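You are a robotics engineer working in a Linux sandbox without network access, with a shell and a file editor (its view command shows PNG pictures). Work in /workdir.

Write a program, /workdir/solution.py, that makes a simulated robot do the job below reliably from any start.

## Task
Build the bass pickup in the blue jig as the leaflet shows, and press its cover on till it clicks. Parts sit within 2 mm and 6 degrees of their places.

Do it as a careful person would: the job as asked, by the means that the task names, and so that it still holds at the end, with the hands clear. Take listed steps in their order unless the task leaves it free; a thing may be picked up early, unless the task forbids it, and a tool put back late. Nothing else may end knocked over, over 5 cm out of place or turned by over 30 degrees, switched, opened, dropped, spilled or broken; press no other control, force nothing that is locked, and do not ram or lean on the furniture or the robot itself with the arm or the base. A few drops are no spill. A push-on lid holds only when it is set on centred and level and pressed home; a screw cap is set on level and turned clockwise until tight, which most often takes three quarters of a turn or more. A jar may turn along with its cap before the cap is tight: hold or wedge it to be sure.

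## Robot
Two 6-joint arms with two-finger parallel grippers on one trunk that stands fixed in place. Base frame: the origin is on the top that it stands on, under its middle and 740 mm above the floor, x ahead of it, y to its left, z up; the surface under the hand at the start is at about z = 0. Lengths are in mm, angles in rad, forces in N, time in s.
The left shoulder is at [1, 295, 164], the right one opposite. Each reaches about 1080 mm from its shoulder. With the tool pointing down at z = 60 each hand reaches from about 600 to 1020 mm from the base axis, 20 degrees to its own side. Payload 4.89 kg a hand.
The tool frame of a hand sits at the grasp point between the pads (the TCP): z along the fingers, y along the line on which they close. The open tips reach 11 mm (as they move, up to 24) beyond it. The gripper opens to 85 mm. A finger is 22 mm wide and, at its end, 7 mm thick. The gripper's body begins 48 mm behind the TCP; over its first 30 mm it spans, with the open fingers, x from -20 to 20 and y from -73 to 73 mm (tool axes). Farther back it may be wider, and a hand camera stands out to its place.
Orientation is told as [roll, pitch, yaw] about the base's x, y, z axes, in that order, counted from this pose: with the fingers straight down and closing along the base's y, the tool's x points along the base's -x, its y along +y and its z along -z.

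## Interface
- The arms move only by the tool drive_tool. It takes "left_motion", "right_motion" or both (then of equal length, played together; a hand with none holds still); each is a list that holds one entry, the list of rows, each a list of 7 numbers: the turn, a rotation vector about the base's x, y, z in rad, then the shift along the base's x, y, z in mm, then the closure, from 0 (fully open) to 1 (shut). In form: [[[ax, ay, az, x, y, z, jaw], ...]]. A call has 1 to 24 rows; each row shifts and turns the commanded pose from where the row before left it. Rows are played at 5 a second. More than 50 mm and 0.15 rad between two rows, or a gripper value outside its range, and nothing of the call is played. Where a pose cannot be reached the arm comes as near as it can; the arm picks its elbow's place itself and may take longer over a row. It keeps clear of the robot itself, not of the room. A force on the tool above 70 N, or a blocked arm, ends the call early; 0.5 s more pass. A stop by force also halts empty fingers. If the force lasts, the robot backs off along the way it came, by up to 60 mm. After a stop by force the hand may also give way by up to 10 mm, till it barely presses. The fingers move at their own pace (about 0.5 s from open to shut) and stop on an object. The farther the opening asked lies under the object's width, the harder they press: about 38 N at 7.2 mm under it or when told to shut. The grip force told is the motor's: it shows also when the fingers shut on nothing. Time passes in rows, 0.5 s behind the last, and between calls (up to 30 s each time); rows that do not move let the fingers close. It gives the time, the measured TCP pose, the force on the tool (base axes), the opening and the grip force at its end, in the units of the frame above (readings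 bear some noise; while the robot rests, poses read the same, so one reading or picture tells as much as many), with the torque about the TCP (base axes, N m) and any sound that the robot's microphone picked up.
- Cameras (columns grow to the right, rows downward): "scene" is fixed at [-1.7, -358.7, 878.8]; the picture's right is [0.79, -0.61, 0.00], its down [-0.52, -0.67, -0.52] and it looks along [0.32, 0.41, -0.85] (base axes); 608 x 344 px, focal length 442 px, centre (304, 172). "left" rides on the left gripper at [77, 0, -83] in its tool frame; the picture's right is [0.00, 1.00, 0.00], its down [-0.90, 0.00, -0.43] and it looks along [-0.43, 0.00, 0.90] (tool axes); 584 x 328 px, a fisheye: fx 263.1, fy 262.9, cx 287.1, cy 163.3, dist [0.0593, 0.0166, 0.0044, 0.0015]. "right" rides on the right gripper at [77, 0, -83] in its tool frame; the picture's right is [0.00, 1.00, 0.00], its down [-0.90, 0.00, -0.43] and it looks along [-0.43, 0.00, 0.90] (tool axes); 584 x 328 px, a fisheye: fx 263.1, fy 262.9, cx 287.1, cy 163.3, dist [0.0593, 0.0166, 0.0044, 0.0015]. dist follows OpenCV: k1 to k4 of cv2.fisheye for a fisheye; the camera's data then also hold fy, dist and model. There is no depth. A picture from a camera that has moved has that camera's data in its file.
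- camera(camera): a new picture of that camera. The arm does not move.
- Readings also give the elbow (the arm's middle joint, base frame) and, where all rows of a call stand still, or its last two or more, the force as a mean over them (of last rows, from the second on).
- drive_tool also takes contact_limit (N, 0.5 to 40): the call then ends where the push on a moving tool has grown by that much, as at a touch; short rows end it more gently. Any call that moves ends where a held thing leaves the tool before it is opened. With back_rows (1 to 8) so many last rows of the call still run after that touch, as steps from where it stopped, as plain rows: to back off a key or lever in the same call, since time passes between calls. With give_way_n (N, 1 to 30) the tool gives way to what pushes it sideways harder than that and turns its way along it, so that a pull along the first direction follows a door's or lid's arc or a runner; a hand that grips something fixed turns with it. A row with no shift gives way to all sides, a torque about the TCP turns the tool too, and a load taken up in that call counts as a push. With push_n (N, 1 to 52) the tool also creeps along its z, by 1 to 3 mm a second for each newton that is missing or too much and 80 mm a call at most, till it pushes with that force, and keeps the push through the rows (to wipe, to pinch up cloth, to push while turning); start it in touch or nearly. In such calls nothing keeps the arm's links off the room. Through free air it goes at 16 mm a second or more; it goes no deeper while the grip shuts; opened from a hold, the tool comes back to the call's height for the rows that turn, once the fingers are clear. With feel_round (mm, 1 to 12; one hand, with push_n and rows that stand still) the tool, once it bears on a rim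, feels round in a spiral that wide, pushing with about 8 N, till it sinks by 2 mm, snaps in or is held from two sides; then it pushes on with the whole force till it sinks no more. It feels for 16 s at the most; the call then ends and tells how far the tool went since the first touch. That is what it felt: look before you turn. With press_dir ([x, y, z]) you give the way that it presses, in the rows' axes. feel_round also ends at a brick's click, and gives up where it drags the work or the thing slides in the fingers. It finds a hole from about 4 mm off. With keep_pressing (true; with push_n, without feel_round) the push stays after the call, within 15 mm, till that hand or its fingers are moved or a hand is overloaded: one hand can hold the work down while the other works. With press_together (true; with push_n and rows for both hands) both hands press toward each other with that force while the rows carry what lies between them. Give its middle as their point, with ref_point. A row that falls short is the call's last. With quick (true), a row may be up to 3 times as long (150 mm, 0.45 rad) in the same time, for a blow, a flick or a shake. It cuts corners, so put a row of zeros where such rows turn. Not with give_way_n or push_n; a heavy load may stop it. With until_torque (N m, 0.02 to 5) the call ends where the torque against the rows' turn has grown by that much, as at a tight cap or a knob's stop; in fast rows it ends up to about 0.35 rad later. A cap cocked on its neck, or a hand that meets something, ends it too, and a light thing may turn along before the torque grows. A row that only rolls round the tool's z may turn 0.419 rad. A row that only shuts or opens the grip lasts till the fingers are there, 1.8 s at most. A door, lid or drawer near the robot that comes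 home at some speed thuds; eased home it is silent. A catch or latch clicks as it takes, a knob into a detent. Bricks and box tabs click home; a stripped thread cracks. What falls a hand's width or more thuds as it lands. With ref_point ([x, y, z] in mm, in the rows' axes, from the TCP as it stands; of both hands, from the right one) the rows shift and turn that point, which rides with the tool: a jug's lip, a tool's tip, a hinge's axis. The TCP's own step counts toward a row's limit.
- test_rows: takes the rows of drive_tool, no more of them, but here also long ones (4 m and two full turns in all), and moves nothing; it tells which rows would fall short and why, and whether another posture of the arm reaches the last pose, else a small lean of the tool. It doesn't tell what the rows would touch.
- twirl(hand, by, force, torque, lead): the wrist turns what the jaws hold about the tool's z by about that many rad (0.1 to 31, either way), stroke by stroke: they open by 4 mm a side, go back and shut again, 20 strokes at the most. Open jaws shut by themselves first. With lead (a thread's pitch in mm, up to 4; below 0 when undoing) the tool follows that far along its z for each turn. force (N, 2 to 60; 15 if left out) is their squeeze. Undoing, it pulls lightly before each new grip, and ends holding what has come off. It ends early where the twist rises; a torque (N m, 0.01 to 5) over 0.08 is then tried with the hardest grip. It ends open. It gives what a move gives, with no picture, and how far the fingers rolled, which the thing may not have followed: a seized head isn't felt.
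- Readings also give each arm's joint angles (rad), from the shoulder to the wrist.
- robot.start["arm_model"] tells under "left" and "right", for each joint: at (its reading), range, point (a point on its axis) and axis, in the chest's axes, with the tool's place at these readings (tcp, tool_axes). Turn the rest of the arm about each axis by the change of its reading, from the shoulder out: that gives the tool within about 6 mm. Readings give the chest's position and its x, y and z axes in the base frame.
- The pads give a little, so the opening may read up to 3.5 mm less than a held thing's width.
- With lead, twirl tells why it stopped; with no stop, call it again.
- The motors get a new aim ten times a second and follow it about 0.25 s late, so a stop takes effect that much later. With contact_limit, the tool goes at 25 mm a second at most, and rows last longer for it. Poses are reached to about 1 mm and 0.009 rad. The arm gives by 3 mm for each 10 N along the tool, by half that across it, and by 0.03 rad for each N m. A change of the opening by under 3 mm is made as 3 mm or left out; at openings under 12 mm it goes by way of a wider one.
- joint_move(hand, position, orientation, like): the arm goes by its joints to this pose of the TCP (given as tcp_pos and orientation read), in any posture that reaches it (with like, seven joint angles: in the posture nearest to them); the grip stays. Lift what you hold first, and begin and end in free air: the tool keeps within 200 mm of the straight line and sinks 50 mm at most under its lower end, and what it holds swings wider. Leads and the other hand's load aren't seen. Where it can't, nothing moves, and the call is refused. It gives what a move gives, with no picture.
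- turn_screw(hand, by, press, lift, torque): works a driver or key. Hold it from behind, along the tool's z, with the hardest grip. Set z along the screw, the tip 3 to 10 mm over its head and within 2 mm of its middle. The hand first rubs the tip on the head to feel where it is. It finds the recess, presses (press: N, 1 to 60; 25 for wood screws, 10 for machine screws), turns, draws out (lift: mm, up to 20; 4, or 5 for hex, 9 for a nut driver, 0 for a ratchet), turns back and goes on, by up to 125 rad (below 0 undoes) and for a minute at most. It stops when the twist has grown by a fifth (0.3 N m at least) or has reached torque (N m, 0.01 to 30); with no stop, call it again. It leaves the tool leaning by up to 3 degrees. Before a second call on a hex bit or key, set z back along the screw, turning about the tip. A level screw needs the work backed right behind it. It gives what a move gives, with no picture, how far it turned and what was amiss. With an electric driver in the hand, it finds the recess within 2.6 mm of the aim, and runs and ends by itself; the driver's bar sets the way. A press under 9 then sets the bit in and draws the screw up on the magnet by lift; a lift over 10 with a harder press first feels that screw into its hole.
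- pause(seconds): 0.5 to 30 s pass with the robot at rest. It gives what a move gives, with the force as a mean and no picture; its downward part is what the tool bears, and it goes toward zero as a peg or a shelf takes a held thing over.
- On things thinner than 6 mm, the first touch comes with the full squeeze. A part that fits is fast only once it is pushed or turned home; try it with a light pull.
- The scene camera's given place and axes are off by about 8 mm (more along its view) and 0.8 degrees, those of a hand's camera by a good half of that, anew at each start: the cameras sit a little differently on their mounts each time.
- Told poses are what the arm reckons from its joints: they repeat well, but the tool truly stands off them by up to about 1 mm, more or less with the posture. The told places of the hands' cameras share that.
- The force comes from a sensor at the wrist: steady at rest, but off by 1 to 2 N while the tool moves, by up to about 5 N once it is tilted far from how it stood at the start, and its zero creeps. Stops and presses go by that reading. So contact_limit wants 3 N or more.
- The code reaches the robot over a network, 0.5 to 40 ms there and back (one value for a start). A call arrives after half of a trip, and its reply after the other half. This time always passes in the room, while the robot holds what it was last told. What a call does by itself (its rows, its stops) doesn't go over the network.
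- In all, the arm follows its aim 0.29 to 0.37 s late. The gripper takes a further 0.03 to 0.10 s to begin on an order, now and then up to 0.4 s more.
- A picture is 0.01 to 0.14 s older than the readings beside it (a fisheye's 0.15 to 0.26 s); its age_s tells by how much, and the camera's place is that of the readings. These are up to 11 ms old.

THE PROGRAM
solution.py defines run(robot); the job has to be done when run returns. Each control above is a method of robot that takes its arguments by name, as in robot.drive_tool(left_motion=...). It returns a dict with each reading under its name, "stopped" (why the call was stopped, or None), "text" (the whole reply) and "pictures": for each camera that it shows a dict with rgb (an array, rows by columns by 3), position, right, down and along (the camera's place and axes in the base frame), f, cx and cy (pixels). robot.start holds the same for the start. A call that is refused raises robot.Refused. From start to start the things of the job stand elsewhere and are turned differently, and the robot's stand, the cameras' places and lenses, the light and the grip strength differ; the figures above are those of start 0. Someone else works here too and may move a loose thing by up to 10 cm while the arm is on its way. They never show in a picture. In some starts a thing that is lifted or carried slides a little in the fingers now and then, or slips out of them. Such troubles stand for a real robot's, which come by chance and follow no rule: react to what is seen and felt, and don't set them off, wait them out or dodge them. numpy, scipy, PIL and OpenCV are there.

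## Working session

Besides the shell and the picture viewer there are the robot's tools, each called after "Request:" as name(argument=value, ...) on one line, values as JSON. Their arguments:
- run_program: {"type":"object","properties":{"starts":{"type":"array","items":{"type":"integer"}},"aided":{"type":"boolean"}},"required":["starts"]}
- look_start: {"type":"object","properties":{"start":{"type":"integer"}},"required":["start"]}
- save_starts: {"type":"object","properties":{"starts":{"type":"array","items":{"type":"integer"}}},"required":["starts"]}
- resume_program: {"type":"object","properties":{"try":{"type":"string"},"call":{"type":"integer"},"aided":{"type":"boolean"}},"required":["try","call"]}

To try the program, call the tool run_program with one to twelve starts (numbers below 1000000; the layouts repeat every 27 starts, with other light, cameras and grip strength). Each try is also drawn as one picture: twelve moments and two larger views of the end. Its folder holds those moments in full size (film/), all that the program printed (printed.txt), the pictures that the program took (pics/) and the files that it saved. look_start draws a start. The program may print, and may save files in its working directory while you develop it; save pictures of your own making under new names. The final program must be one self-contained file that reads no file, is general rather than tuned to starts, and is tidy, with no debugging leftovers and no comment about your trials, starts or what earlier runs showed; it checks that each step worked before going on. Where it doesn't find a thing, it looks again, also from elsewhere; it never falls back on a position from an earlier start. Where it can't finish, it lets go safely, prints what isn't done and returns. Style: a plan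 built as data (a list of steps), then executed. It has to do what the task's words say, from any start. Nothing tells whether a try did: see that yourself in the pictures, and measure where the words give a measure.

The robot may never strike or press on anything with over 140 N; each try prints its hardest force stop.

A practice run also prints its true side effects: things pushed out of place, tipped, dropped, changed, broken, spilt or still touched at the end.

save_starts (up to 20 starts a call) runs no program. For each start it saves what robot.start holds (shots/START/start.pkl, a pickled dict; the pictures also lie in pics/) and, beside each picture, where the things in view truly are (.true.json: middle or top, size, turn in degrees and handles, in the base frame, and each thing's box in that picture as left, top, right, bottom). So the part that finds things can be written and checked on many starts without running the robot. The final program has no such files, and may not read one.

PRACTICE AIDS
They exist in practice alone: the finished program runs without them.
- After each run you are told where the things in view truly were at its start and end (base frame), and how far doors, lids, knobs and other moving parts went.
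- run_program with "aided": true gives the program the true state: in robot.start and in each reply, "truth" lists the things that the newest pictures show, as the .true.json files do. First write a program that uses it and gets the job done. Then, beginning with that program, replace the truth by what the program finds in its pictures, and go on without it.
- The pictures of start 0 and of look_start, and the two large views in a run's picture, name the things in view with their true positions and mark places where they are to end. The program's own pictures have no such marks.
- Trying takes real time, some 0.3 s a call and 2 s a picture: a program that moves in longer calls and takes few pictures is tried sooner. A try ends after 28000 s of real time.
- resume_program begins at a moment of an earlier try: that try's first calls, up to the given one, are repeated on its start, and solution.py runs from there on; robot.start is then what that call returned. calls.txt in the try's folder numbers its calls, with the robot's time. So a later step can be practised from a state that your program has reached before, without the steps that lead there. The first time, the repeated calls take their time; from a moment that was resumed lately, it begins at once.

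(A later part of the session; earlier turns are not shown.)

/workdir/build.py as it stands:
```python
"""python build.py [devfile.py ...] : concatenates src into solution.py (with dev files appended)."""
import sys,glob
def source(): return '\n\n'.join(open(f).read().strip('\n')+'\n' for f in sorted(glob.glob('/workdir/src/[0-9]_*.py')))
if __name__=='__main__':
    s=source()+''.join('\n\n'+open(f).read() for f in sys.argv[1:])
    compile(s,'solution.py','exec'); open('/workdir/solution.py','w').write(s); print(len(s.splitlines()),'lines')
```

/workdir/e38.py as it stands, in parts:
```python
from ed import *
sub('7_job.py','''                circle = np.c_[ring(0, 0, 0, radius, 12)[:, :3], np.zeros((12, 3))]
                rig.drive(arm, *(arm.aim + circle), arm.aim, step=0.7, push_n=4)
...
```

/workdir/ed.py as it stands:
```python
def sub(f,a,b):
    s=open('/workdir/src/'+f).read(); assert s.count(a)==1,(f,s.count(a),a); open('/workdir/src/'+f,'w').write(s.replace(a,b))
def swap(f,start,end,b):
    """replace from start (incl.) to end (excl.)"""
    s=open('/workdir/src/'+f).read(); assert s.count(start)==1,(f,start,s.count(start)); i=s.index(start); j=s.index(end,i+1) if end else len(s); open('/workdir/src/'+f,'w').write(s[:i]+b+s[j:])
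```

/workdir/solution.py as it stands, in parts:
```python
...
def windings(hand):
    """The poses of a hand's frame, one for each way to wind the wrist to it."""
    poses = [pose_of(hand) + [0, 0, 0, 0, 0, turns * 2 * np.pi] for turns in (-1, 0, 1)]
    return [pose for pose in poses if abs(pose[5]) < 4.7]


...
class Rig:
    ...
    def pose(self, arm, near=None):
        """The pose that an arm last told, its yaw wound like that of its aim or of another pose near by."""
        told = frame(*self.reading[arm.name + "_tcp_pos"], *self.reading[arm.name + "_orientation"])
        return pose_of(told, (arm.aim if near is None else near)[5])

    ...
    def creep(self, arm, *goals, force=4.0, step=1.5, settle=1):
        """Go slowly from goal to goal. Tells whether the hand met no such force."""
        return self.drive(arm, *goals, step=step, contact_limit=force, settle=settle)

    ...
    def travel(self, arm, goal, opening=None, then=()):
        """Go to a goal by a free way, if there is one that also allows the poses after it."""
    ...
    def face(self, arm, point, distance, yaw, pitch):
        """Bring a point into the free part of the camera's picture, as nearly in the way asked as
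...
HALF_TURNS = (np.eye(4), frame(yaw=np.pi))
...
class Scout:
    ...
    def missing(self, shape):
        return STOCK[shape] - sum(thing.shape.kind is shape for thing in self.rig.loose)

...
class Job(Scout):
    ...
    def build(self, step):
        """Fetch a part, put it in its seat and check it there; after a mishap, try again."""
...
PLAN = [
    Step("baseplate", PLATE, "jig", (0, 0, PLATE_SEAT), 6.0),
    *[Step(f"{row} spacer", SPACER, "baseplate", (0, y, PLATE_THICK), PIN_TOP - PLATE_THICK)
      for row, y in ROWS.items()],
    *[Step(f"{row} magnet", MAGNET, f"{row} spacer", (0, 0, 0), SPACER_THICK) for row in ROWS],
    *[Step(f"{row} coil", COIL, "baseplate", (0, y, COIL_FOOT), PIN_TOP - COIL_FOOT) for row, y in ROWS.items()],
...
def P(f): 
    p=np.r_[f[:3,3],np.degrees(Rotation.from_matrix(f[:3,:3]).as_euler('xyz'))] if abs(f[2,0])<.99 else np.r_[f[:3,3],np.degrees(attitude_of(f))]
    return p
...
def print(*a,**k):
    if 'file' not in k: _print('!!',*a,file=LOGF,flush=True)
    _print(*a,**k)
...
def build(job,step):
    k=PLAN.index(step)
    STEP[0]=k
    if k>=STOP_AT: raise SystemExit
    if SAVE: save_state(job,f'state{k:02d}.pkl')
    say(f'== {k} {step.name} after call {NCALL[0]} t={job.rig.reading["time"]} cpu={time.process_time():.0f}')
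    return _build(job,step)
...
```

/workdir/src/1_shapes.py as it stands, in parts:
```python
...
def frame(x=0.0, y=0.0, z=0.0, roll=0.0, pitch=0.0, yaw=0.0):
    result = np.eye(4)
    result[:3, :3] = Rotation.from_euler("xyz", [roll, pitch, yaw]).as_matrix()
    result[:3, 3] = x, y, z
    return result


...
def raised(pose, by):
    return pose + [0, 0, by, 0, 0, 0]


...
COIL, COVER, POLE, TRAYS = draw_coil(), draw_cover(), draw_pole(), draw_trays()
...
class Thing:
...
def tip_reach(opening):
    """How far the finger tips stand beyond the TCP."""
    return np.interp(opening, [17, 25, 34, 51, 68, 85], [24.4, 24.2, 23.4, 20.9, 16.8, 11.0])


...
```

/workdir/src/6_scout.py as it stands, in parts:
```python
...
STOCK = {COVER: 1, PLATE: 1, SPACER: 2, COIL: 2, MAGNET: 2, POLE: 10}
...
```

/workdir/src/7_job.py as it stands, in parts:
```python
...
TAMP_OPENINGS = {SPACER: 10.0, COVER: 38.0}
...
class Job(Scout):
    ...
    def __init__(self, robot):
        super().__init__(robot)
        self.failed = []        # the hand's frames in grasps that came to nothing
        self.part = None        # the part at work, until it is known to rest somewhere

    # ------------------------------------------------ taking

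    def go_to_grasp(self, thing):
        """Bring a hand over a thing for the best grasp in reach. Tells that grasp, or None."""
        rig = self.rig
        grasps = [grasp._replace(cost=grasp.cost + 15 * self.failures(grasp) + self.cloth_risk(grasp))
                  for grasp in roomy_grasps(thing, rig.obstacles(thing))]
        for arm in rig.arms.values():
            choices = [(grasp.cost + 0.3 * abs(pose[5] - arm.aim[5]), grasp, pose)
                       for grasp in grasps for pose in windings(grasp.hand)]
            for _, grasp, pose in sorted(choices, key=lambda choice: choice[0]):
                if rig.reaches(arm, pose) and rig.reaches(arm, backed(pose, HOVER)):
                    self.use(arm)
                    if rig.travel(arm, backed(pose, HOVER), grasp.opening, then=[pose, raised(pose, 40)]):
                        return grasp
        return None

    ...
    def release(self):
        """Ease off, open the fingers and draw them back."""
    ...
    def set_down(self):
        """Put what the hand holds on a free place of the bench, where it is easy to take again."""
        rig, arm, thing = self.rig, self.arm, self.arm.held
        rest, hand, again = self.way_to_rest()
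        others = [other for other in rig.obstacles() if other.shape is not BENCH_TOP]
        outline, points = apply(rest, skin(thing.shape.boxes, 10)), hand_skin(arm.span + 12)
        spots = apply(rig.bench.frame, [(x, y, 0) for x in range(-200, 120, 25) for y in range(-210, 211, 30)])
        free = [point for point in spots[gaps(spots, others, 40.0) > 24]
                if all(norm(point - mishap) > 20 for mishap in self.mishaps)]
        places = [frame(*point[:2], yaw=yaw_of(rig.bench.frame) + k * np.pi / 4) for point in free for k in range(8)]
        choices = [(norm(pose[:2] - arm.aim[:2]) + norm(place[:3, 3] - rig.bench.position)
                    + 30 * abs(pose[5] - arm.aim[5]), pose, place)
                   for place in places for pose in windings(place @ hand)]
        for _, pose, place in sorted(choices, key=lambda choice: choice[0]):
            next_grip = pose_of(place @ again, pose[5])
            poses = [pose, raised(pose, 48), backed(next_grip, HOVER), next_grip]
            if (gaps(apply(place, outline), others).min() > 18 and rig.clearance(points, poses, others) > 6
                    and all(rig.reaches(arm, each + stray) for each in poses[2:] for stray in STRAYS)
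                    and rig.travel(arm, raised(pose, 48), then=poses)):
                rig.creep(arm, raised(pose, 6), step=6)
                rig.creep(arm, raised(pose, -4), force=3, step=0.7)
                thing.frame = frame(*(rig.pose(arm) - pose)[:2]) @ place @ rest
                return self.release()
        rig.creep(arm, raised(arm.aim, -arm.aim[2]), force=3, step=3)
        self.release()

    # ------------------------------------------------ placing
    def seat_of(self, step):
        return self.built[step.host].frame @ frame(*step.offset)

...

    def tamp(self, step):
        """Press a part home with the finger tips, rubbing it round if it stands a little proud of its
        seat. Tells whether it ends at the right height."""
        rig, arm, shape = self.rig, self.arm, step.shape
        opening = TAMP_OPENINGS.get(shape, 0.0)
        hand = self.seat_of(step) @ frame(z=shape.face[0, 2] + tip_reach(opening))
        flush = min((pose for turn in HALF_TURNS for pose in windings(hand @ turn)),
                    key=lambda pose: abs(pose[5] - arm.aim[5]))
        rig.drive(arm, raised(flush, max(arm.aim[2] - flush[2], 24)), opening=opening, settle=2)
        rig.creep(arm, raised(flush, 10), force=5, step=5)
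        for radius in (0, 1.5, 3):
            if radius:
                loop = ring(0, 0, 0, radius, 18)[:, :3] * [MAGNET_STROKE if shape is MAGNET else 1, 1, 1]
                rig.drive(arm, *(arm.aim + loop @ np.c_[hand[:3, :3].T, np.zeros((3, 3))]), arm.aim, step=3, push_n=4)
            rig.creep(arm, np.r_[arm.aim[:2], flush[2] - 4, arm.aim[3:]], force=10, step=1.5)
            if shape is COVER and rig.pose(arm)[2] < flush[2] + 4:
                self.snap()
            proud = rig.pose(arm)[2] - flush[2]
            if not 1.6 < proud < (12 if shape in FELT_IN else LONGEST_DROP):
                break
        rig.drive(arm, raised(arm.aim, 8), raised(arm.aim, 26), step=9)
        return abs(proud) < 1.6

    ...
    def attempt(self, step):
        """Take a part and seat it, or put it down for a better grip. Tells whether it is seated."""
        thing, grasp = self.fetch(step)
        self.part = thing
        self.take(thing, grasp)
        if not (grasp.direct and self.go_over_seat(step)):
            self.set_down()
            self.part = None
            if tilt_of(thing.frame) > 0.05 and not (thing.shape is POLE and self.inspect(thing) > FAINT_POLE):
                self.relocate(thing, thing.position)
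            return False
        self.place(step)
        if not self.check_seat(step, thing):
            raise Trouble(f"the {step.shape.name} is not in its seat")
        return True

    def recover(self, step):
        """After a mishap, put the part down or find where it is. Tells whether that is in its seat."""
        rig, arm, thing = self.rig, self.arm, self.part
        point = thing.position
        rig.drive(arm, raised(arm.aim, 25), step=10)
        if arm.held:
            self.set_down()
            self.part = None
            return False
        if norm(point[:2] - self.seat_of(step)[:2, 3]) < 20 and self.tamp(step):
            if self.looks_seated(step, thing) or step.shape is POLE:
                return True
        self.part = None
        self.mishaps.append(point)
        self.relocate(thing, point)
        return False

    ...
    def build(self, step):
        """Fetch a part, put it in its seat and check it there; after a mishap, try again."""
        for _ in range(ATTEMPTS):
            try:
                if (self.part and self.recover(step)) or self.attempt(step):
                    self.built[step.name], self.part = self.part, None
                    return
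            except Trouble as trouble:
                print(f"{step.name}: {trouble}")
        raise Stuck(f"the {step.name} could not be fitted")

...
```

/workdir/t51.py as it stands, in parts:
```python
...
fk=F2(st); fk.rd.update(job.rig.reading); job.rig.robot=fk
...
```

```bash
cd /workdir; grep -v '^   #' runs/038_start258/log.txt | grep -v '   test:' | cut -c1-200 | sed -n '110,175p'; sed -n '100,330p' src/6_scout.py; sed -n '200,231p' src/3_motion.py
```

```text
 grasp right at [391.89  28.68   9.5    0.     0.     0.  ] cost 1.1 [391.89  28.68  38.4    0.     0.     0.  ] 9.5 20.5 True
 confirm #370 pole piece True [392.89  30.18   9.5    0.     0.     0.  ] 0.51
 gauge shift [-0.97 -0.05 -0.03 -0.01 -0.45  0.  ]
 sight #379 grip [ -1.18  -0.   -29.13  -0.01  -0.45   0.  ] ag 0.56 jig [249.68 132.02  -0.05   0.    -0.02 -11.41] 0.46 off seat [-45.73  27.57  41.32  -0.05  -0.33   0.01]
 sight #382 grip [ -1.18  -0.   -29.13  -0.01  -0.45   0.  ] ag 0.56 jig [249.86 131.82  -0.45  -0.02   0.02 -11.34] 0.66 off seat [-0.02  0.08 20.24  0.01  0.11 -0.  ]
 DROP at row 0
!! far pole piece 3: the pole piece slipped out of the fingers
 tamp False 3.06
 inspect 0.17 6 [251.18 143.91  53.69  90.    15.  ]
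 inspect 0.21 6 [252.51 146.91  53.69  90.   170.73]
 inspect 0.16 6 [530.28 467.35   4.75  90.    -3.72]
 inspect 0.17 2 [-29.52 256.5    4.75  90.    39.27]
 search pole piece [253.06 145.08  63.78] missing 0 [array([ 461.56, -235.65,    9.5 ,    0.  ,    0.  ,    0.  ])]
 grasp right at [249.56 -70.15  17.5    0.     0.     0.  ] cost 0.9 [249.56 -70.15  46.4    0.     0.     0.  ] 9.5 20.5 True
 confirm #955 pole piece True [249.06 -70.32  17.5    0.     0.     0.  ] 0.68
 gauge shift [ 0.47 -0.03 -0.02 -0.   -0.71  0.  ]
 sight #964 grip [  0.13   0.03 -29.12  -0.    -0.71   0.  ] ag 0.51 jig [250.75 131.79   0.06  -0.03  -0.02 -11.1 ] 0.8 off seat [-45.37  27.52  41.15   0.2   -0.49  -0.32]
 sight #967 grip [  0.13   0.03 -29.12  -0.    -0.71   0.  ] ag 0.53 jig [250.5  131.59  -0.37  -0.01   0.02 -11.43] 0.84 off seat [ 0.79  0.24 21.84  0.29 -0.09  0.44]
 insert False (0, 0) err [ 5.89 -0.62 13.44] [-0.17  0.08 -0.07] lowest 0.0
!! far pole piece 3: the pole piece did not go in
 set_down [364.73 134.77  68.47   0.03   0.58   0.1 ]
 grasp right at [364.67 135.03   9.5    0.     0.    -0.01] cost 0.9 [364.67 135.03  38.4    0.     0.     0.  ] 9.5 20.5 True
 confirm #985 pole piece True [365.52 135.7    9.5    0.     0.     0.  ] 0.7
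 gauge shift [ 0.15  0.    0.   -0.   -0.04 -0.  ]
 sight #994 grip [  0.07   0.06 -28.9   -0.    -0.04  -0.  ] ag 0.55 jig [250.24 132.03  -0.24  -0.    -0.03 -11.17] 0.58 off seat [-43.97  27.51  40.72   0.26  -0.09  -0.2 ]
 sight #997 grip [  0.07   0.06 -28.9   -0.    -0.04  -0.  ] ag 0.52 jig [249.89 131.47  -0.43  -0.02  -0.01 -11.4 ] 0.74 off seat [ 0.81  0.79 19.94  0.3  -0.03  0.03]
 insert False (0, 0) err [-0.87 -1.22 19.04] [ 0.07 -0.14  0.2 ] lowest 0.0
!! far pole piece 3: the pole piece did not go in
 set_down [364.13 134.39  68.17  -0.24  -0.05  -0.08]
 grasp right at [364.05 134.06   9.5    0.     0.    -0.01] cost 0.9 [364.05 134.06  38.4    0.     0.     0.  ] 9.5 20.5 True
 confirm #1015 pole piece True [363.22 134.38   9.5    0.     0.     0.  ] 0.53
 gauge shift [ 0.84 -0.04 -0.01  0.01 -0.32 -0.  ]
 sight #1024 grip [  0.97   0.01 -28.81   0.01  -0.15  -0.  ] ag 0.46 jig [250.3  131.87  -0.19   0.    -0.03 -11.18] 0.58 off seat [-43.16  27.19  40.73  -0.07  -0.24   0.11]
 sight #1027 grip [  0.97   0.01 -28.81   0.01  -0.15  -0.  ] ag 0.46 jig [250.13 131.57  -0.56   0.01  -0.02 -11.44] 0.77 off seat [-0.17  0.7  20.34  0.    0.27  0.36]
 insert False (0, 0) err [-0.43 -1.93 18.64] [0.11 0.27 0.07] lowest 5.5
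!! far pole piece 3: the pole piece did not go in
 set_down [363.07 133.89  67.99  -0.12   0.14   0.27]
 grasp right at [363.7  133.51   9.5    0.     0.    -0.01] cost 0.9 [363.7  133.51  38.4    0.     0.     0.  ] 9.5 20.5 True
 confirm #1045 pole piece True [363.02 133.53   9.5    0.     0.     0.  ] 0.46
 gauge shift [ 0.58  0.03 -0.01  0.01 -0.11 -0.  ]
 sight #1054 grip [  0.9    0.08 -29.01   0.01  -0.11  -0.  ] ag 0.62 jig [250.65 131.62  -0.34   0.    -0.03 -11.27] 0.59 off seat [-43.14  27.47  40.55  -0.07  -0.19   0.05]
 sight #1057 grip [  0.9    0.08 -29.01   0.01  -0.11  -0.  ] ag 0.45 jig [250.47 131.6   -0.32   0.02  -0.02 -11.56] 0.85 off seat [ 0.83 -0.02 19.92 -0.12 -0.21  0.34]
 insert False (0, 0) err [ 1.53 -1.44 18.41] [0.17 0.19 0.05] lowest 5.5
!! far pole piece 3: the pole piece did not go in
 set_down [363.52 134.18  67.86  -0.08   0.11  -0.28]
 grasp right at [364.25 134.17   9.5    0.     0.    -0.01] cost 0.9 [364.25 134.17  38.4    0.     0.     0.  ] 9.5 20.5 True
 confirm #1075 pole piece True [363.57 134.17   9.5    0.     0.     0.  ] 0.62
 gauge shift [1.06 0.04 0.02 0.01 0.43 0.  ]
 sight #1084 grip [  0.79   0.09 -28.68   0.01   0.32   0.  ] ag 0.57 jig [250.93 131.87   0.01   0.01  -0.02 -11.34] 0.81 off seat [-43.17  27.8   41.24   0.05   0.36   0.07]
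 sight #1087 grip [  0.79   0.09 -28.68   0.01   0.32   0.  ] ag 0.46 jig [250.72 131.44  -0.04   0.02  -0.01 -11.66] 0.9 off seat [ 0.02  0.68 19.57 -0.01 -0.08  0.5 ]
 insert False (0, 0) err [-0.13 -1.28 18.37] [0.28 0.03 0.1 ] lowest 0.0
!! far pole piece 3: the pole piece did not go in
 set_down [363.27 134.38  67.59   0.07  -0.3    0.09]
 grasp right at [364.25 134.59   9.5    0.     0.    -0.01] cost 0.9 [364.25 134.59  38.4    0.     0.     0.  ] 9.5 20.5 True
 confirm #1105 pole piece True [363.07 135.09   9.5    0.     0.     0.  ] 0.75
 gauge shift [ 0.88 -0.02  0.02 -0.01  0.16 -0.  ]
 sight #1114 grip [  1.08   0.03 -28.98  -0.01   0.1   -0.  ] ag 0.44 jig [251.19 131.35  -0.35  -0.    -0.04 -11.65] 0.84 off seat [-43.08  27.97  41.38   0.03   0.26   0.1 ]
 sight #1117 grip [  1.08   0.03 -28.98  -0.01   0.1   -0.  ] ag 0.49 jig [250.57 131.4   -0.21   0.01  -0.02 -11.64] 0.88 off seat [ 0.48  0.23 19.63 -0.13 -0.16  0.19]
 insert False (0, 0) err [ 1.63 -0.78 18.12] [ 0.16  0.01 -0.04] lowest 5.5
!! far pole piece 3: the pole piece did not go in
 set_down [363.72 134.51  67.71   0.    -0.11  -0.38]
 grasp right at [365.03 134.44   9.5    0.     0.    -0.01] cost 0.9 [365.03 134.44  38.4    0.     0.     0.  ] 9.5 20.5 True
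 confirm #1135 pole piece True [364.03 134.11   9.5    0.     0.     0.  ] 0.48
 gauge shift [ 1.06  0.02  0.    0.   -0.03 -0.  ]
 sight #1144 grip [  1.2    0.07 -29.1    0.    -0.03  -0.  ] ag 0.56 jig [250.9  131.31  -0.24  -0.    -0.01 -11.8 ] 0.82 off seat [-43.07  27.82  41.23  -0.03  -0.04   0.32]
 sight #1147 grip [  1.2    0.07 -29.1    0.    -0.03  -0.  ] ag 0.27 jig [250.73 131.42   0.08   0.01   0.01 -11.64] 0.88 off seat [-0.1  -0.21 18.92  0.11  0.08 -0.3 ]
            raise Trouble(f"the {arm.name} camera could not be calibrated")
        shift(list(self.built.values()), target.frame)
        arm.calibrated = True
        return views

    def use(self, arm):
        self.arm = arm
        if not arm.calibrated:
            self.calibrate_camera()

    def tour(self):
        return [view for x, y, distance, yaw, pitch in TOUR
                for view in self.look_at(spot(self.rig.bench.frame, (x, y, TRAY_TOP)), distance, yaw, pitch)]

    def grounds(self, point):
        """What a pole piece at a point may lie on."""
        on_jig = gaps(np.array([point]), [self.built["jig"]], 60.0)[0] < 35
        return [self.rig.bench] + [thing for thing in self.built.values() if on_jig and thing.shape is not POLE]

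    def close_looks(self, pole):
        """Close pictures that show the place of a pole piece, each from another side."""
        eyes, others = [], self.screens(pole)
        for yaw, pitch in CLOSE_LOOKS:
            for view in self.look_at(pole.position, 150, yaw_of(self.rig.bench.frame) + yaw, pitch):
                if view.sees(pole.position[None], others)[0] and all(norm(view.eye - eye) > 25 for eye in eyes):
                    eyes.append(view.eye)
                    yield view

    def inspect(self, pole, views=()):
        """Take two close looks at a pole piece, and two more if they leave a doubt. Tells its merit."""
        others, looks = self.screens(pole), self.close_looks(pole)
        pole.views = views_of(pole, [view for view in views if view.sees(pole.position[None], others)[0]], others, 2)
        for _ in range(2):
            pole.views += itertools.islice(looks, 2)
            chart = Chart(pole.position[:2], (12, 12), 1.5)
            found = find_poles(pole.views, self.grounds(pole.position), others, chart, 1)
            if not found:
                return 0.0
            merit, pole.frame = found[0][0], found[0][1].frame
            if abs(merit - (FAINT_POLE + CLEAR_POLE) / 2) > 0.09:
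                break
        return merit

    def is_new(self, pole, others):
        return all(norm(pole.position - other.position) > 9 for other in others)

    def count_poles(self, views, chart, grounds):
        """Add the pole pieces that the pictures clearly show, and note those that they show faintly."""
        for merit, pole in find_poles(views, grounds, self.screens(), chart, self.missing(POLE)):
            doubts = self.mishaps_at(pole)
            if not self.missing(POLE) or doubts >= 3 or not self.is_new(pole, [other for _, other in self.faint]):
                continue
            if doubts or merit < CLEAR_POLE or tilt_of(pole.frame) > 0.05 or len(views) < len(TOUR) / 2:
                merit = self.inspect(pole, views)
            if merit > CLEAR_POLE and self.is_new(pole, self.stock(POLE)):
                self.rig.loose.append(pole)
            elif merit > FAINT_POLE:
                self.faint.append((merit - 0.03 * doubts, pole))

    def accept_faint(self):
        """Take the best of the faint sightings for those pole pieces that were seen nowhere else."""
        for _, pole in sorted(self.faint, key=lambda item: -item[0]):
            if self.missing(POLE) and self.is_new(pole, self.stock(POLE)):
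                self.rig.loose.append(pole)
        self.faint = []

    def take_stock(self, shape, views, chart, on_jig=False):
        """Add the things of a shape that the pictures show and that are not known yet."""
        if shape is POLE:
            grounds = self.grounds(self.built["jig"].position) if on_jig else [self.rig.bench]
            return self.count_poles(views, chart, grounds)
        low = [TRAY_TOP, 0.0, BLOCK_TOP] if shape in (COIL, COVER) else [BLOCK_TOP, TRAY_TOP, 0.0]
        for feet in ([foot + np.array([0, -4, 4]) for foot in (34, 45, 23)] if on_jig else [low, [3, 0, 6, 20]]):
            if self.missing(shape):
                for thing in find_parts(shape, views, self.screens(), self.missing(shape), feet):
                    self.add(thing)

    def face_the_label(self, views):
        """Turn the jig's frame so that its lettered side is toward -y, as in the leaflet."""
        jig = self.built["jig"]
        for side in (None, *SIDES):
            if side:
                views = views + self.look_at(spot(jig.frame, (0, 50 * side, 10)), 180,
                                             yaw_of(jig.frame) - side * np.pi / 2, -0.3)
            front, back = (lettering(jig, side, views, self.screens(jig)) for side in SIDES)
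            if front is not None or back is not None:
                if (0.22 if front is None else front) < (0.22 if back is None else back):
                    jig.frame = jig.frame @ HALF_TURNS[1]
                return

    def survey(self):
        """Find the bench and the jig, calibrate the camera on them, and find the parts."""
        rig = self.rig
        self.find_bench()
        rig.loose, self.faint = [], []
        jig = self.built["jig"] = Thing(JIG, self.find_jig()[0])
        rig.loose.append(jig)
        of_jig, views = self.calibrate_camera(), self.tour()
        place = find_trays(of_jig + views)
        trays = Thing(TRAYS, rig.bench.frame if place is None else place)
        home_in(trays, views, (4, 4, 0, 0, 0, 0.015), [jig], tries=300)
        calibrate(self.arm, of_jig + views, [jig, trays], [], (3, 2.5, 2, 1.5, 1.25))
        rig.set_bench(trays.frame)
        rig.cloth = find_cloth(views, trays)
        self.face_the_label(of_jig + views)
        for shape in STOCK:
            self.take_stock(shape, views, Chart(spot(trays.frame, (-50, -220, 0))[:2], (240, 190), 2))
        self.accept_faint()

    def seek(self, shape, views, chart, on_jig=False):
        """Take stock when a flat part may have fallen, and so may lean or stand on its side."""
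        loose, count = self.rig.loose, len(self.rig.loose)
        for high in sorted({False, on_jig}):
            if self.missing(shape):
                self.take_stock(shape, views, chart, high)
        if shape is not POLE:
            doubtful = [thing for thing in loose[count:]
                        if agreement([thing], views_of(thing, views), self.screens(thing)) < 0.8][-1:]
            if doubtful or self.missing(shape):
                grounds, others = self.grounds(self.built["jig"].position), self.screens(*doubtful)
                feet = (12.0, 38.0) if on_jig else (12.0,)
                found = [item for foot in feet for item in find_tumbled(shape, views, grounds, others, foot)]
                for _, thing in sorted(found, key=lambda item: -item[0])[:1]:
                    if not doubtful or tilt_of(thing.frame) > 0.06:
                        loose[:] = [other for other in loose if other not in doubtful]
                        self.add(thing)

    def rounds(self, point):
        """Ever more pictures, each lot with a chart of what it covers and whether that may lie on the
        jig: of a point, of the bench round it, of the jig, and of the two halves of the bench."""
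        bench, jig = self.rig.bench.frame, self.built["jig"].position
        for (x0, y0, _), rings in ((point, ROUND_A_POINT), (jig, ROUND_A_POINT[:1])):
            views, on_jig = [], len(self.grounds([x0, y0, 0])) > 1
            for reach, stops in rings:
                for x, y, yaw in stops:
                    views += self.look_at([x0 + x, y0 + y, 30 if on_jig else 8], 190, yaw)
                yield views, Chart((x0, y0), (reach, reach), 2), on_jig
        for side in sorted(SIDES, key=lambda side: -side * (point[1] - bench[1, 3])):
            views = [view for x, y, yaw in SWEEP
                     for view in self.look_at(spot(bench, (x, y * side, 0)), 230, yaw * side)]
            yield views, Chart(spot(bench, (-50, 240 * side, 0))[:2], (290, 300), 2), False

    def search(self, shape, point):
        """Look for the missing things of a shape, ever farther from a point."""
        for views, chart, on_jig in self.rounds(point):
            self.seek(shape, views, chart, on_jig)
            if not self.missing(shape):
                break
        self.accept_faint()

    def relocate(self, thing, point):
        """Forget where a thing was, and search for it from a point."""
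        self.rig.loose.remove(thing)
        self.search(thing.shape.kind, point)

    def review(self, shape):
        """When no thing of a shape can be taken: make sure of the pole pieces in the way, which may
        have been knocked elsewhere, and search for those things that are missing."""
        for pole in self.stock(POLE):
            if gaps(pole.position[None], self.stock(shape))[0] < 25 and self.inspect(pole) < FAINT_POLE:
                self.rig.loose.remove(pole)
        if self.missing(shape):
            self.search(shape, spot(self.rig.bench.frame, (0, 205 if shape in LEFT_TRAY else -205, 0)))

    def confirm(self, thing):
        """Whether a thing still lies where it did, as far as a new picture tells; its frame is fitted to that."""
        others, before, view = self.screens(thing), thing.frame, self.look()
        if thing.shape is POLE:
            grounds = self.grounds(thing.position)
            blind = [each.without(grounds, others) for each in (view, *thing.views)]
            if view.sees(thing.position[None])[0] and pin_down_pole(before, blind[:1], grounds, others)[0] < 0.12:
                return False
            thing.frame = pin_down_pole(before, blind, grounds, others)[1]
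            return True
        home_in(thing, [view], (1.2, 1.2, 0.2, 0, 0, 0.02), others, tries=200)
        fit([thing], [view], (2, 2, 0.3, 0.004, 0.004, 0.03), others, expected=before)
        return match(thing, [view], others) > 0.45

    def refit(self, view, play):
        """Fit the jig and what is built in it to a picture: all as one, then the parts within a
        share of their play. Tells whether the jig still stands there."""
        jig, *parts = self.built.values()
        others, before = self.screens(), jig.frame
        fit([jig, *parts], [view], ON_THE_BENCH, others, expected=levelled(before))
        if agreement([jig, *parts], [view], others) < 0.4:
            shift([jig, *parts], before)
            return False
        if parts and play:
            fit(parts, [view], play * IN_ITS_PLAY, others)
        return True

    def follow_jig(self):
        """Find the jig again after it has been moved."""
        built, (place, views) = list(self.built.values()), self.find_jig()
        shift(built, place @ HALF_TURNS[int(place[:3, 0] @ built[0].frame[:3, 0] < 0)])
        fit(built, views, ON_THE_BENCH, self.screens(self.arm.held), (4, 3, 2, 1.5))
        if listed:
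            return [len(rows) - int(row) for row in re.findall(r"\d+", listed[1])]
        return [len(rows)] if "short" in text else []

    def route(self, arm, goal, opening, then=()):
        """A free way to a goal: up, across (if need be by the middle of the bench) and down."""
        points, things = arm.skin(max(opening, self.width(arm))), self.obstacles()
        if not all(self.reaches(arm, pose) for pose in (goal, *then)):
            return None
        middle = (arm.aim + goal) / 2
        hub = np.r_[self.bench.position[0] + 10, middle[1], 0, 0, 0, middle[5]]
        for height, vias in itertools.product((0, 95, 130, 170, WORK_HIGH), ([], [hub])):
            ends = [np.r_[pose[:2], max(pose[2], height), pose[3:]] for pose in (arm.aim, goal)]
            level = ends[:1] + [raised(via, (ends[0][2] + ends[1][2]) / 2) for via in vias] + ends[1:]
            across = [pose for a, b in zip(level, level[1:]) for pose in between(a, b, 25, 0.2)]
            lowest = min(apply(frame(*pose), points)[:, 2].min() for pose in ends + across)
            if lowest < UNSEEN_TOP or self.clearance(points, across, things) < 10:
                continue
            if self.clearance(arm.skin(opening), between(ends[1], goal, 15, 1), things) < 1:
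                return None
            if not all(self.reaches(arm, pose) for pose in across[::2]):
                continue
            legs = zip([arm.aim] + level, level + [goal])
            way = [end for start, end in legs if norm(end - start) > 1e-6] or [goal]
            poses = [arm.aim] + way + list(then)
            short = self.short_rows(arm, [pose for a, b in zip(poses, poses[1:]) for pose in between(a, b, 200, 0.7)])
            if not short:
                return way
            if min(short) <= len(then):
                return None
        return None
```

```bash
cd /workdir; cp -r src src_old12; grep -n -A8 'def missing\|def stock\|def mishaps_at\|def add' src/6_scout.py | head -50; grep -n 'set_down\|def tamp\|tamp' dev.py t51.py | head -20
```

```text
46:    def stock(self, shape):
47-        """The things of a shape that are known to lie about."""
48-        return [thing for thing in self.rig.loose if thing.shape.kind is shape and thing not in self.built.values()]
49-
50:    def missing(self, shape):
51-        return STOCK[shape] - sum(thing.shape.kind is shape for thing in self.rig.loose)
52-
53:    def mishaps_at(self, thing):
54-        return sum(norm(thing.position - place) < 7 for place in self.mishaps)
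55-
56:    def add(self, thing):
57-        lift_to_ground(thing, self.rig.bench)
58-        self.rig.loose.append(thing)
59-
60-    def find_bench(self):
61-        """Find roughly where the trays are, and bring both arms into the open."""
62-        rig, pictures = self.rig, self.rig.robot.start["pictures"]
63-        views = [View(pictures["scene"])] + [View(pictures[name], arm) for name, arm in rig.arms.items()]
64-        place = find_trays(views)
dev.py:94:def a_tamp(job,r,step): PROUD[0]=PROUD[1]-(job.seat_of(step)[2,3]+step.shape.face[0,2]+tip_reach(TAMP_OPENINGS.get(step.shape,0.0)))
dev.py:95:wrap_method(Job,'tamp',a_tamp)
dev.py:96:wrap_method(Job,'tamp',lambda job,r,step: say(' tamp',r,round(PROUD[0],2)))
dev.py:107:wrap_method(Job,'set_down',lambda job,r: say(' set_down',P(frame(*job.arm.aim))))
t51.py:21:sd=job.set_down
t51.py:23:job.set_down=s
```

```bash
cd /workdir; cat > e39.py <<'EOF'
from ed import sub
sub('6_scout.py','''        return STOCK[shape] - sum(thing.shape.kind is shape for thing in self.rig.loose)
''','''        return max(STOCK[shape] - sum(thing.shape.kind is shape for thing in self.rig.loose), 0)
''')
sub('7_job.py','''        self.part = None        # the part at work, until it is known to rest somewhere
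''','''        self.part = None        # the part at work, until it is known to rest somewhere
        self.cramped = None     # the arm that found no place to put that part down
''')
sub('7_job.py','''        for arm in rig.arms.values():
            choices = [(grasp.cost''','''        for arm in sorted(rig.arms.values(), key=lambda arm: arm is self.cramped):
            choices = [(grasp.cost''')
sub('7_job.py','''                return self.release()
        rig.creep(arm, raised(arm.aim, -arm.aim[2]), force=3, step=3)
''','''                return self.release()
        self.cramped = arm
        rig.creep(arm, raised(arm.aim, -arm.aim[2]), force=3, step=3)
''')
sub('7_job.py','''    def tamp(self, step):
        """Press a part home with the finger tips, rubbing it round if it stands a little proud of its
        seat. Tells whether it ends at the right height."""
        rig, arm, shape = self.rig, self.arm, step.shape
        opening = TAMP_OPENINGS.get(shape, 0.0)
        hand = self.seat_of(step) @ frame(z=shape.face[0, 2] + tip_reach(opening))
        flush = min((pose for turn in HALF_TURNS for pose in windings(hand @ turn)),
                    key=lambda pose: abs(pose[5] - arm.aim[5]))
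''','''    def flush_pose(self, step, opening):
        """The nearest pose in which the finger tips would rest on a step's part in its seat."""
        hand = self.seat_of(step) @ frame(z=step.shape.face[0, 2] + tip_reach(opening))
        return min((pose for turn in HALF_TURNS for pose in windings(hand @ turn)),
                   key=lambda pose: abs(pose[5] - self.arm.aim[5]))

    def tamp(self, step):
        """Press a part home with the finger tips, rubbing it round if it stands a little proud of its
        seat. Tells whether it ends at the right height."""
        rig, arm, shape = self.rig, self.arm, step.shape
        opening = TAMP_OPENINGS.get(shape, 0.0)
        flush, axes = self.flush_pose(step, opening), self.seat_of(step)[:3, :3]
''')
sub('7_job.py','''loop @ np.c_[hand[:3, :3].T, np.zeros((3, 3))]''','''loop @ np.c_[axes.T, np.zeros((3, 3))]''')
sub('7_job.py','''    def recover(self, step):
''','''    def feel_for_lost_pole(self, step):
        """If a pole piece was lost over a step's hole, feel whether it is down in it after all."""
        seat = self.seat_of(step)
        lost_here = step.shape is POLE and any(norm(point[:2] - seat[:2, 3]) < 9 for point in self.mishaps)
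        if lost_here and self.rig.travel(self.arm, raised(self.flush_pose(step, 0.0), 36), 0.0) and self.tamp(step):
            self.part = Thing(POLE, seat)
            self.rig.loose.append(self.part)
        return self.part is not None

    def recover(self, step):
''')
sub('7_job.py','''            self.set_down()
            self.part = None
            return False
        if norm(point''','''            self.set_down()
            self.part = None
            return self.feel_for_lost_pole(step)
        if norm(point''')
sub('7_job.py','''                    self.built[step.name], self.part = self.part, None
''','''                    self.built[step.name], self.part, self.cramped = self.part, None, None
''')
EOF
python e39.py; grep -n '^class Thing' -A14 src/*.py | head -30; grep -n '^POLE\|^COIL\|COIL_HIGH\|POLE_LONG =' src/1_shapes.py; grep -n 'pole piece' src/8_plan.py; python build.py; export OMP_NUM_THREADS=1 OPENBLAS_NUM_THREADS=1; timeout 200 python t51.py 017_start101 | tail -8; awk 'length>120' solution.py | wc -l; python -m pyflakes solution.py
```

```text
src/1_shapes.py:257:class Thing:
src/1_shapes.py-258-    shape: Shape
src/1_shapes.py-259-    frame: np.ndarray
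src/1_shapes.py-260-    views: list = ()        # close pictures of it where it is now
src/1_shapes.py-261-
src/1_shapes.py-262-    @property
src/1_shapes.py-263-    def position(self):
src/1_shapes.py-264-        return self.frame[:3, 3]
src/1_shapes.py-265-
src/1_shapes.py-266-
src/1_shapes.py-267-def width_of(shape):
src/1_shapes.py-268-    return shape.high[1] - shape.low[1]
src/1_shapes.py-269-
src/1_shapes.py-270-
src/1_shapes.py-271-def tip_reach(opening):
101:POLE_RADIUS, POLE_LONG, POLE_BEVEL = 4.75, 19.0, 0.7
102:POLE_XS = POLE_PITCH * np.arange(-2, 3)
241:COIL, COVER, POLE, TRAYS = draw_coil(), draw_cover(), draw_pole(), draw_trays()
242:POLE_OUTLINE = draw_pole(outline_only=True)
14:    *[Step(f"{row} pole piece {k + 1}", POLE, f"{row} coil", (x, 0, POLE_LONG / 2), COIL_THICK + 1)
2294 lines
0
Traceback (most recent call last):
  File "/workdir/t51.py", line 25, in <module>
    t0=time.time(); job.build(step); print(step.name,fk.n,round(time.time()-t0,1))
                    ~~~~~~~~~^^^^^^
  File "<string>", line 2247, in build
  File "<string>", line 2194, in attempt
  File "<string>", line 2187, in fetch
  File "<string>", line 1839, in go_to_grasp
  File "<string>", line 1839, in <lambda>
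AttributeError: 'Job' object has no attribute 'cramped'
python3.13: No module named pyflakes
```

```bash
cd /workdir; grep -n 'COIL_THICK' src/1_shapes.py | head -2; sed -i 's/^sd=job.set_down/job.cramped=None; sd=job.set_down/' t51.py; export OMP_NUM_THREADS=1 OPENBLAS_NUM_THREADS=1; timeout 300 python t51.py 017_start101 | tail -22; sed -n 1,30p t51.py
```

```text
99:PLATE_SEAT, PLATE_THICK, SPACER_THICK, MAGNET_THICK, COIL_THICK, COVER_HIGH = 28.4, 1.8, 6.5, 6.1, 12.7, 22.0
196:    top = COIL_THICK
    right [260.11 -87.91  17.5    0.     0.     0.  ] hand [ 0.   0.  28.9  0.   0.  45. ] 9.5 20.5 0.9 True
far pole piece 2 163 1.2
    right [425.61 -24.23   9.5    0.     0.     0.  ] hand [ 0.   0.  28.9  0.   0.  45. ] 9.5 20.5 1.1 True
far pole piece 3 180 1.1
    right [ 200.61 -153.41    9.5     0.      0.      0.  ] hand [ 0.   0.  28.9  0.   0.  67.5] 9.5 20.5 0.9 True
far pole piece 4 197 1.3
    right [ 198.29 -183.73    9.5     0.      0.      0.  ] hand [ 4.06  4.06 28.32  0.   11.46 45.  ] 9.5 20.5 2.8 True
far pole piece 5 214 1.4
    right [ 384.29 -213.23    9.5     0.      0.      0.  ] hand [ -5.3    2.2   28.32  -0.   -11.46 -22.5 ] 9.5 20.5 3.4 True
near pole piece 1 231 1.3
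    right [ 234.11 -223.41    9.5     0.      0.      0.  ] hand [ 0.    5.74 28.32  0.   11.46 90.  ] 9.5 20.5 2.8 True
near pole piece 2 248 1.2
    right [ 194.94 -224.91    9.5     0.      0.      0.  ] hand [ 4.06  4.06 28.32  0.   11.46 45.  ] 9.5 20.5 2.8 True
near pole piece 3 265 1.1
    right [ 240.79 -255.56    9.5     0.      0.      0.  ] hand [ 4.06  4.06 28.32  0.   11.46 45.  ] 9.5 20.5 2.8 True
near pole piece 4 282 0.8
    right [ 123.29 -225.56    9.5     0.      0.      0.  ] hand [ 8.12  8.12 23.77 -0.   25.78 45.  ] 9.5 20.5 12.1 False
    set down
    right [ 190.1  -124.9     9.5     0.      0.     45.08] hand [ 0.    0.   28.9   0.    0.   -0.08] 9.5 20.5 0.9 True
near pole piece 5 312 1.5
    right [ 467.84 -119.67    7.97   -0.01    0.39   89.88] hand [ -0.    -0.    30.55   0.     0.   180.  ] 56.6 63.1 2.4 True
cover 330 0.4
"""dry run of all steps with a fake robot, vision stubbed"""
from rep import *
R=Run(sys.argv[1]); job=R.state(0); st=pickle.load(open('shots/0/start.pkl','rb'))
class F2(Fake):
    n=0
    def drive_tool(s,**k):
        r=Fake.drive_tool(s,**k); s.n+=1; n=job.arm.name
        w=getattr(job,'want',0)
        if k.get(n+'_motion') and min(abs(r[n+'_width']-(w-8)),abs(r[n+'_width']-(w-4.6)))<0.01: r[n+'_width']=s.rd[n+'_width']=w
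        if 'contact_limit' in k: pass
        return r
fk=F2(st); fk.rd.update(job.rig.reading); job.rig.robot=fk
job.confirm=lambda t:True; job.refit=lambda v,p:True; job.look=lambda:None; job.sight=lambda *a:True
job.watch_grip=job.gauge_pole=lambda:None; job.inspect=lambda *a:0.5
def check(step,thing): thing.frame=job.seat_of(step); return True
job.check_seat=check; job.relocate=lambda t,p: print('    relocate',P(t.frame)); job.review=lambda s: print('    REVIEW',[P(t.frame) for t in job.stock(s)]); job.drag=lambda t,w: (print('    DRAG',P(t.frame),w), setattr(t,'frame',frame(*w)@t.frame))
for a in job.rig.arms.values(): a.calibrated=True
take=job.take
def t(thing,grasp): job.want=grasp.width; print('   ',job.arm.name,P(thing.frame),'hand',P(inv(thing.frame)@grasp.hand),grasp.width,grasp.opening,round(grasp.cost,1),grasp.direct); take(thing,grasp)
job.take=t
job.cramped=None; sd=job.set_down
def s(): sd(); print('    set down')
job.set_down=s
for step in PLAN:
    t0=time.time(); job.build(step); print(step.name,fk.n,round(time.time()-t0,1))
```

```bash
cd /workdir; export OMP_NUM_THREADS=1 OPENBLAS_NUM_THREADS=1; sed -e '/^for step in PLAN/,$d' t51.py > t94.py; cat >> t94.py <<'EOF'
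for step in PLAN[:9]: job.build(step)
step=PLAN[9]; print(step.name)
print('no mishap', job.feel_for_lost_pole(step))
job.mishaps.append(job.seat_of(step)[:3,3]+[1,1,20]); n=fk.n
print('empty', job.feel_for_lost_pole(step), fk.n-n, job.arm.aim.round(1))
tamp=job.tamp; job.tamp=lambda s: (tamp(s),True)[1]
print('filled', job.feel_for_lost_pole(step), job.missing(POLE), P(job.part.frame))
job.built[step.name], job.part = job.part, None
for step in PLAN[10:]: job.build(step)
print('done')
EOF
timeout 300 python t94.py 017_start101 | grep -v '^    '; python build.py; grep -c 'DROP_\|cfg\|pickle\|open(' solution.py; grep -n 'pickle\|open(' solution.py
```

```text
far pole piece 3
no mishap False
empty False 5 [298.1  94.3 102.1  -0.   -0.    0.8]
filled True 0 [298.09  94.31  46.21  -0.    -0.    46.95]
done
2294 lines
0
```

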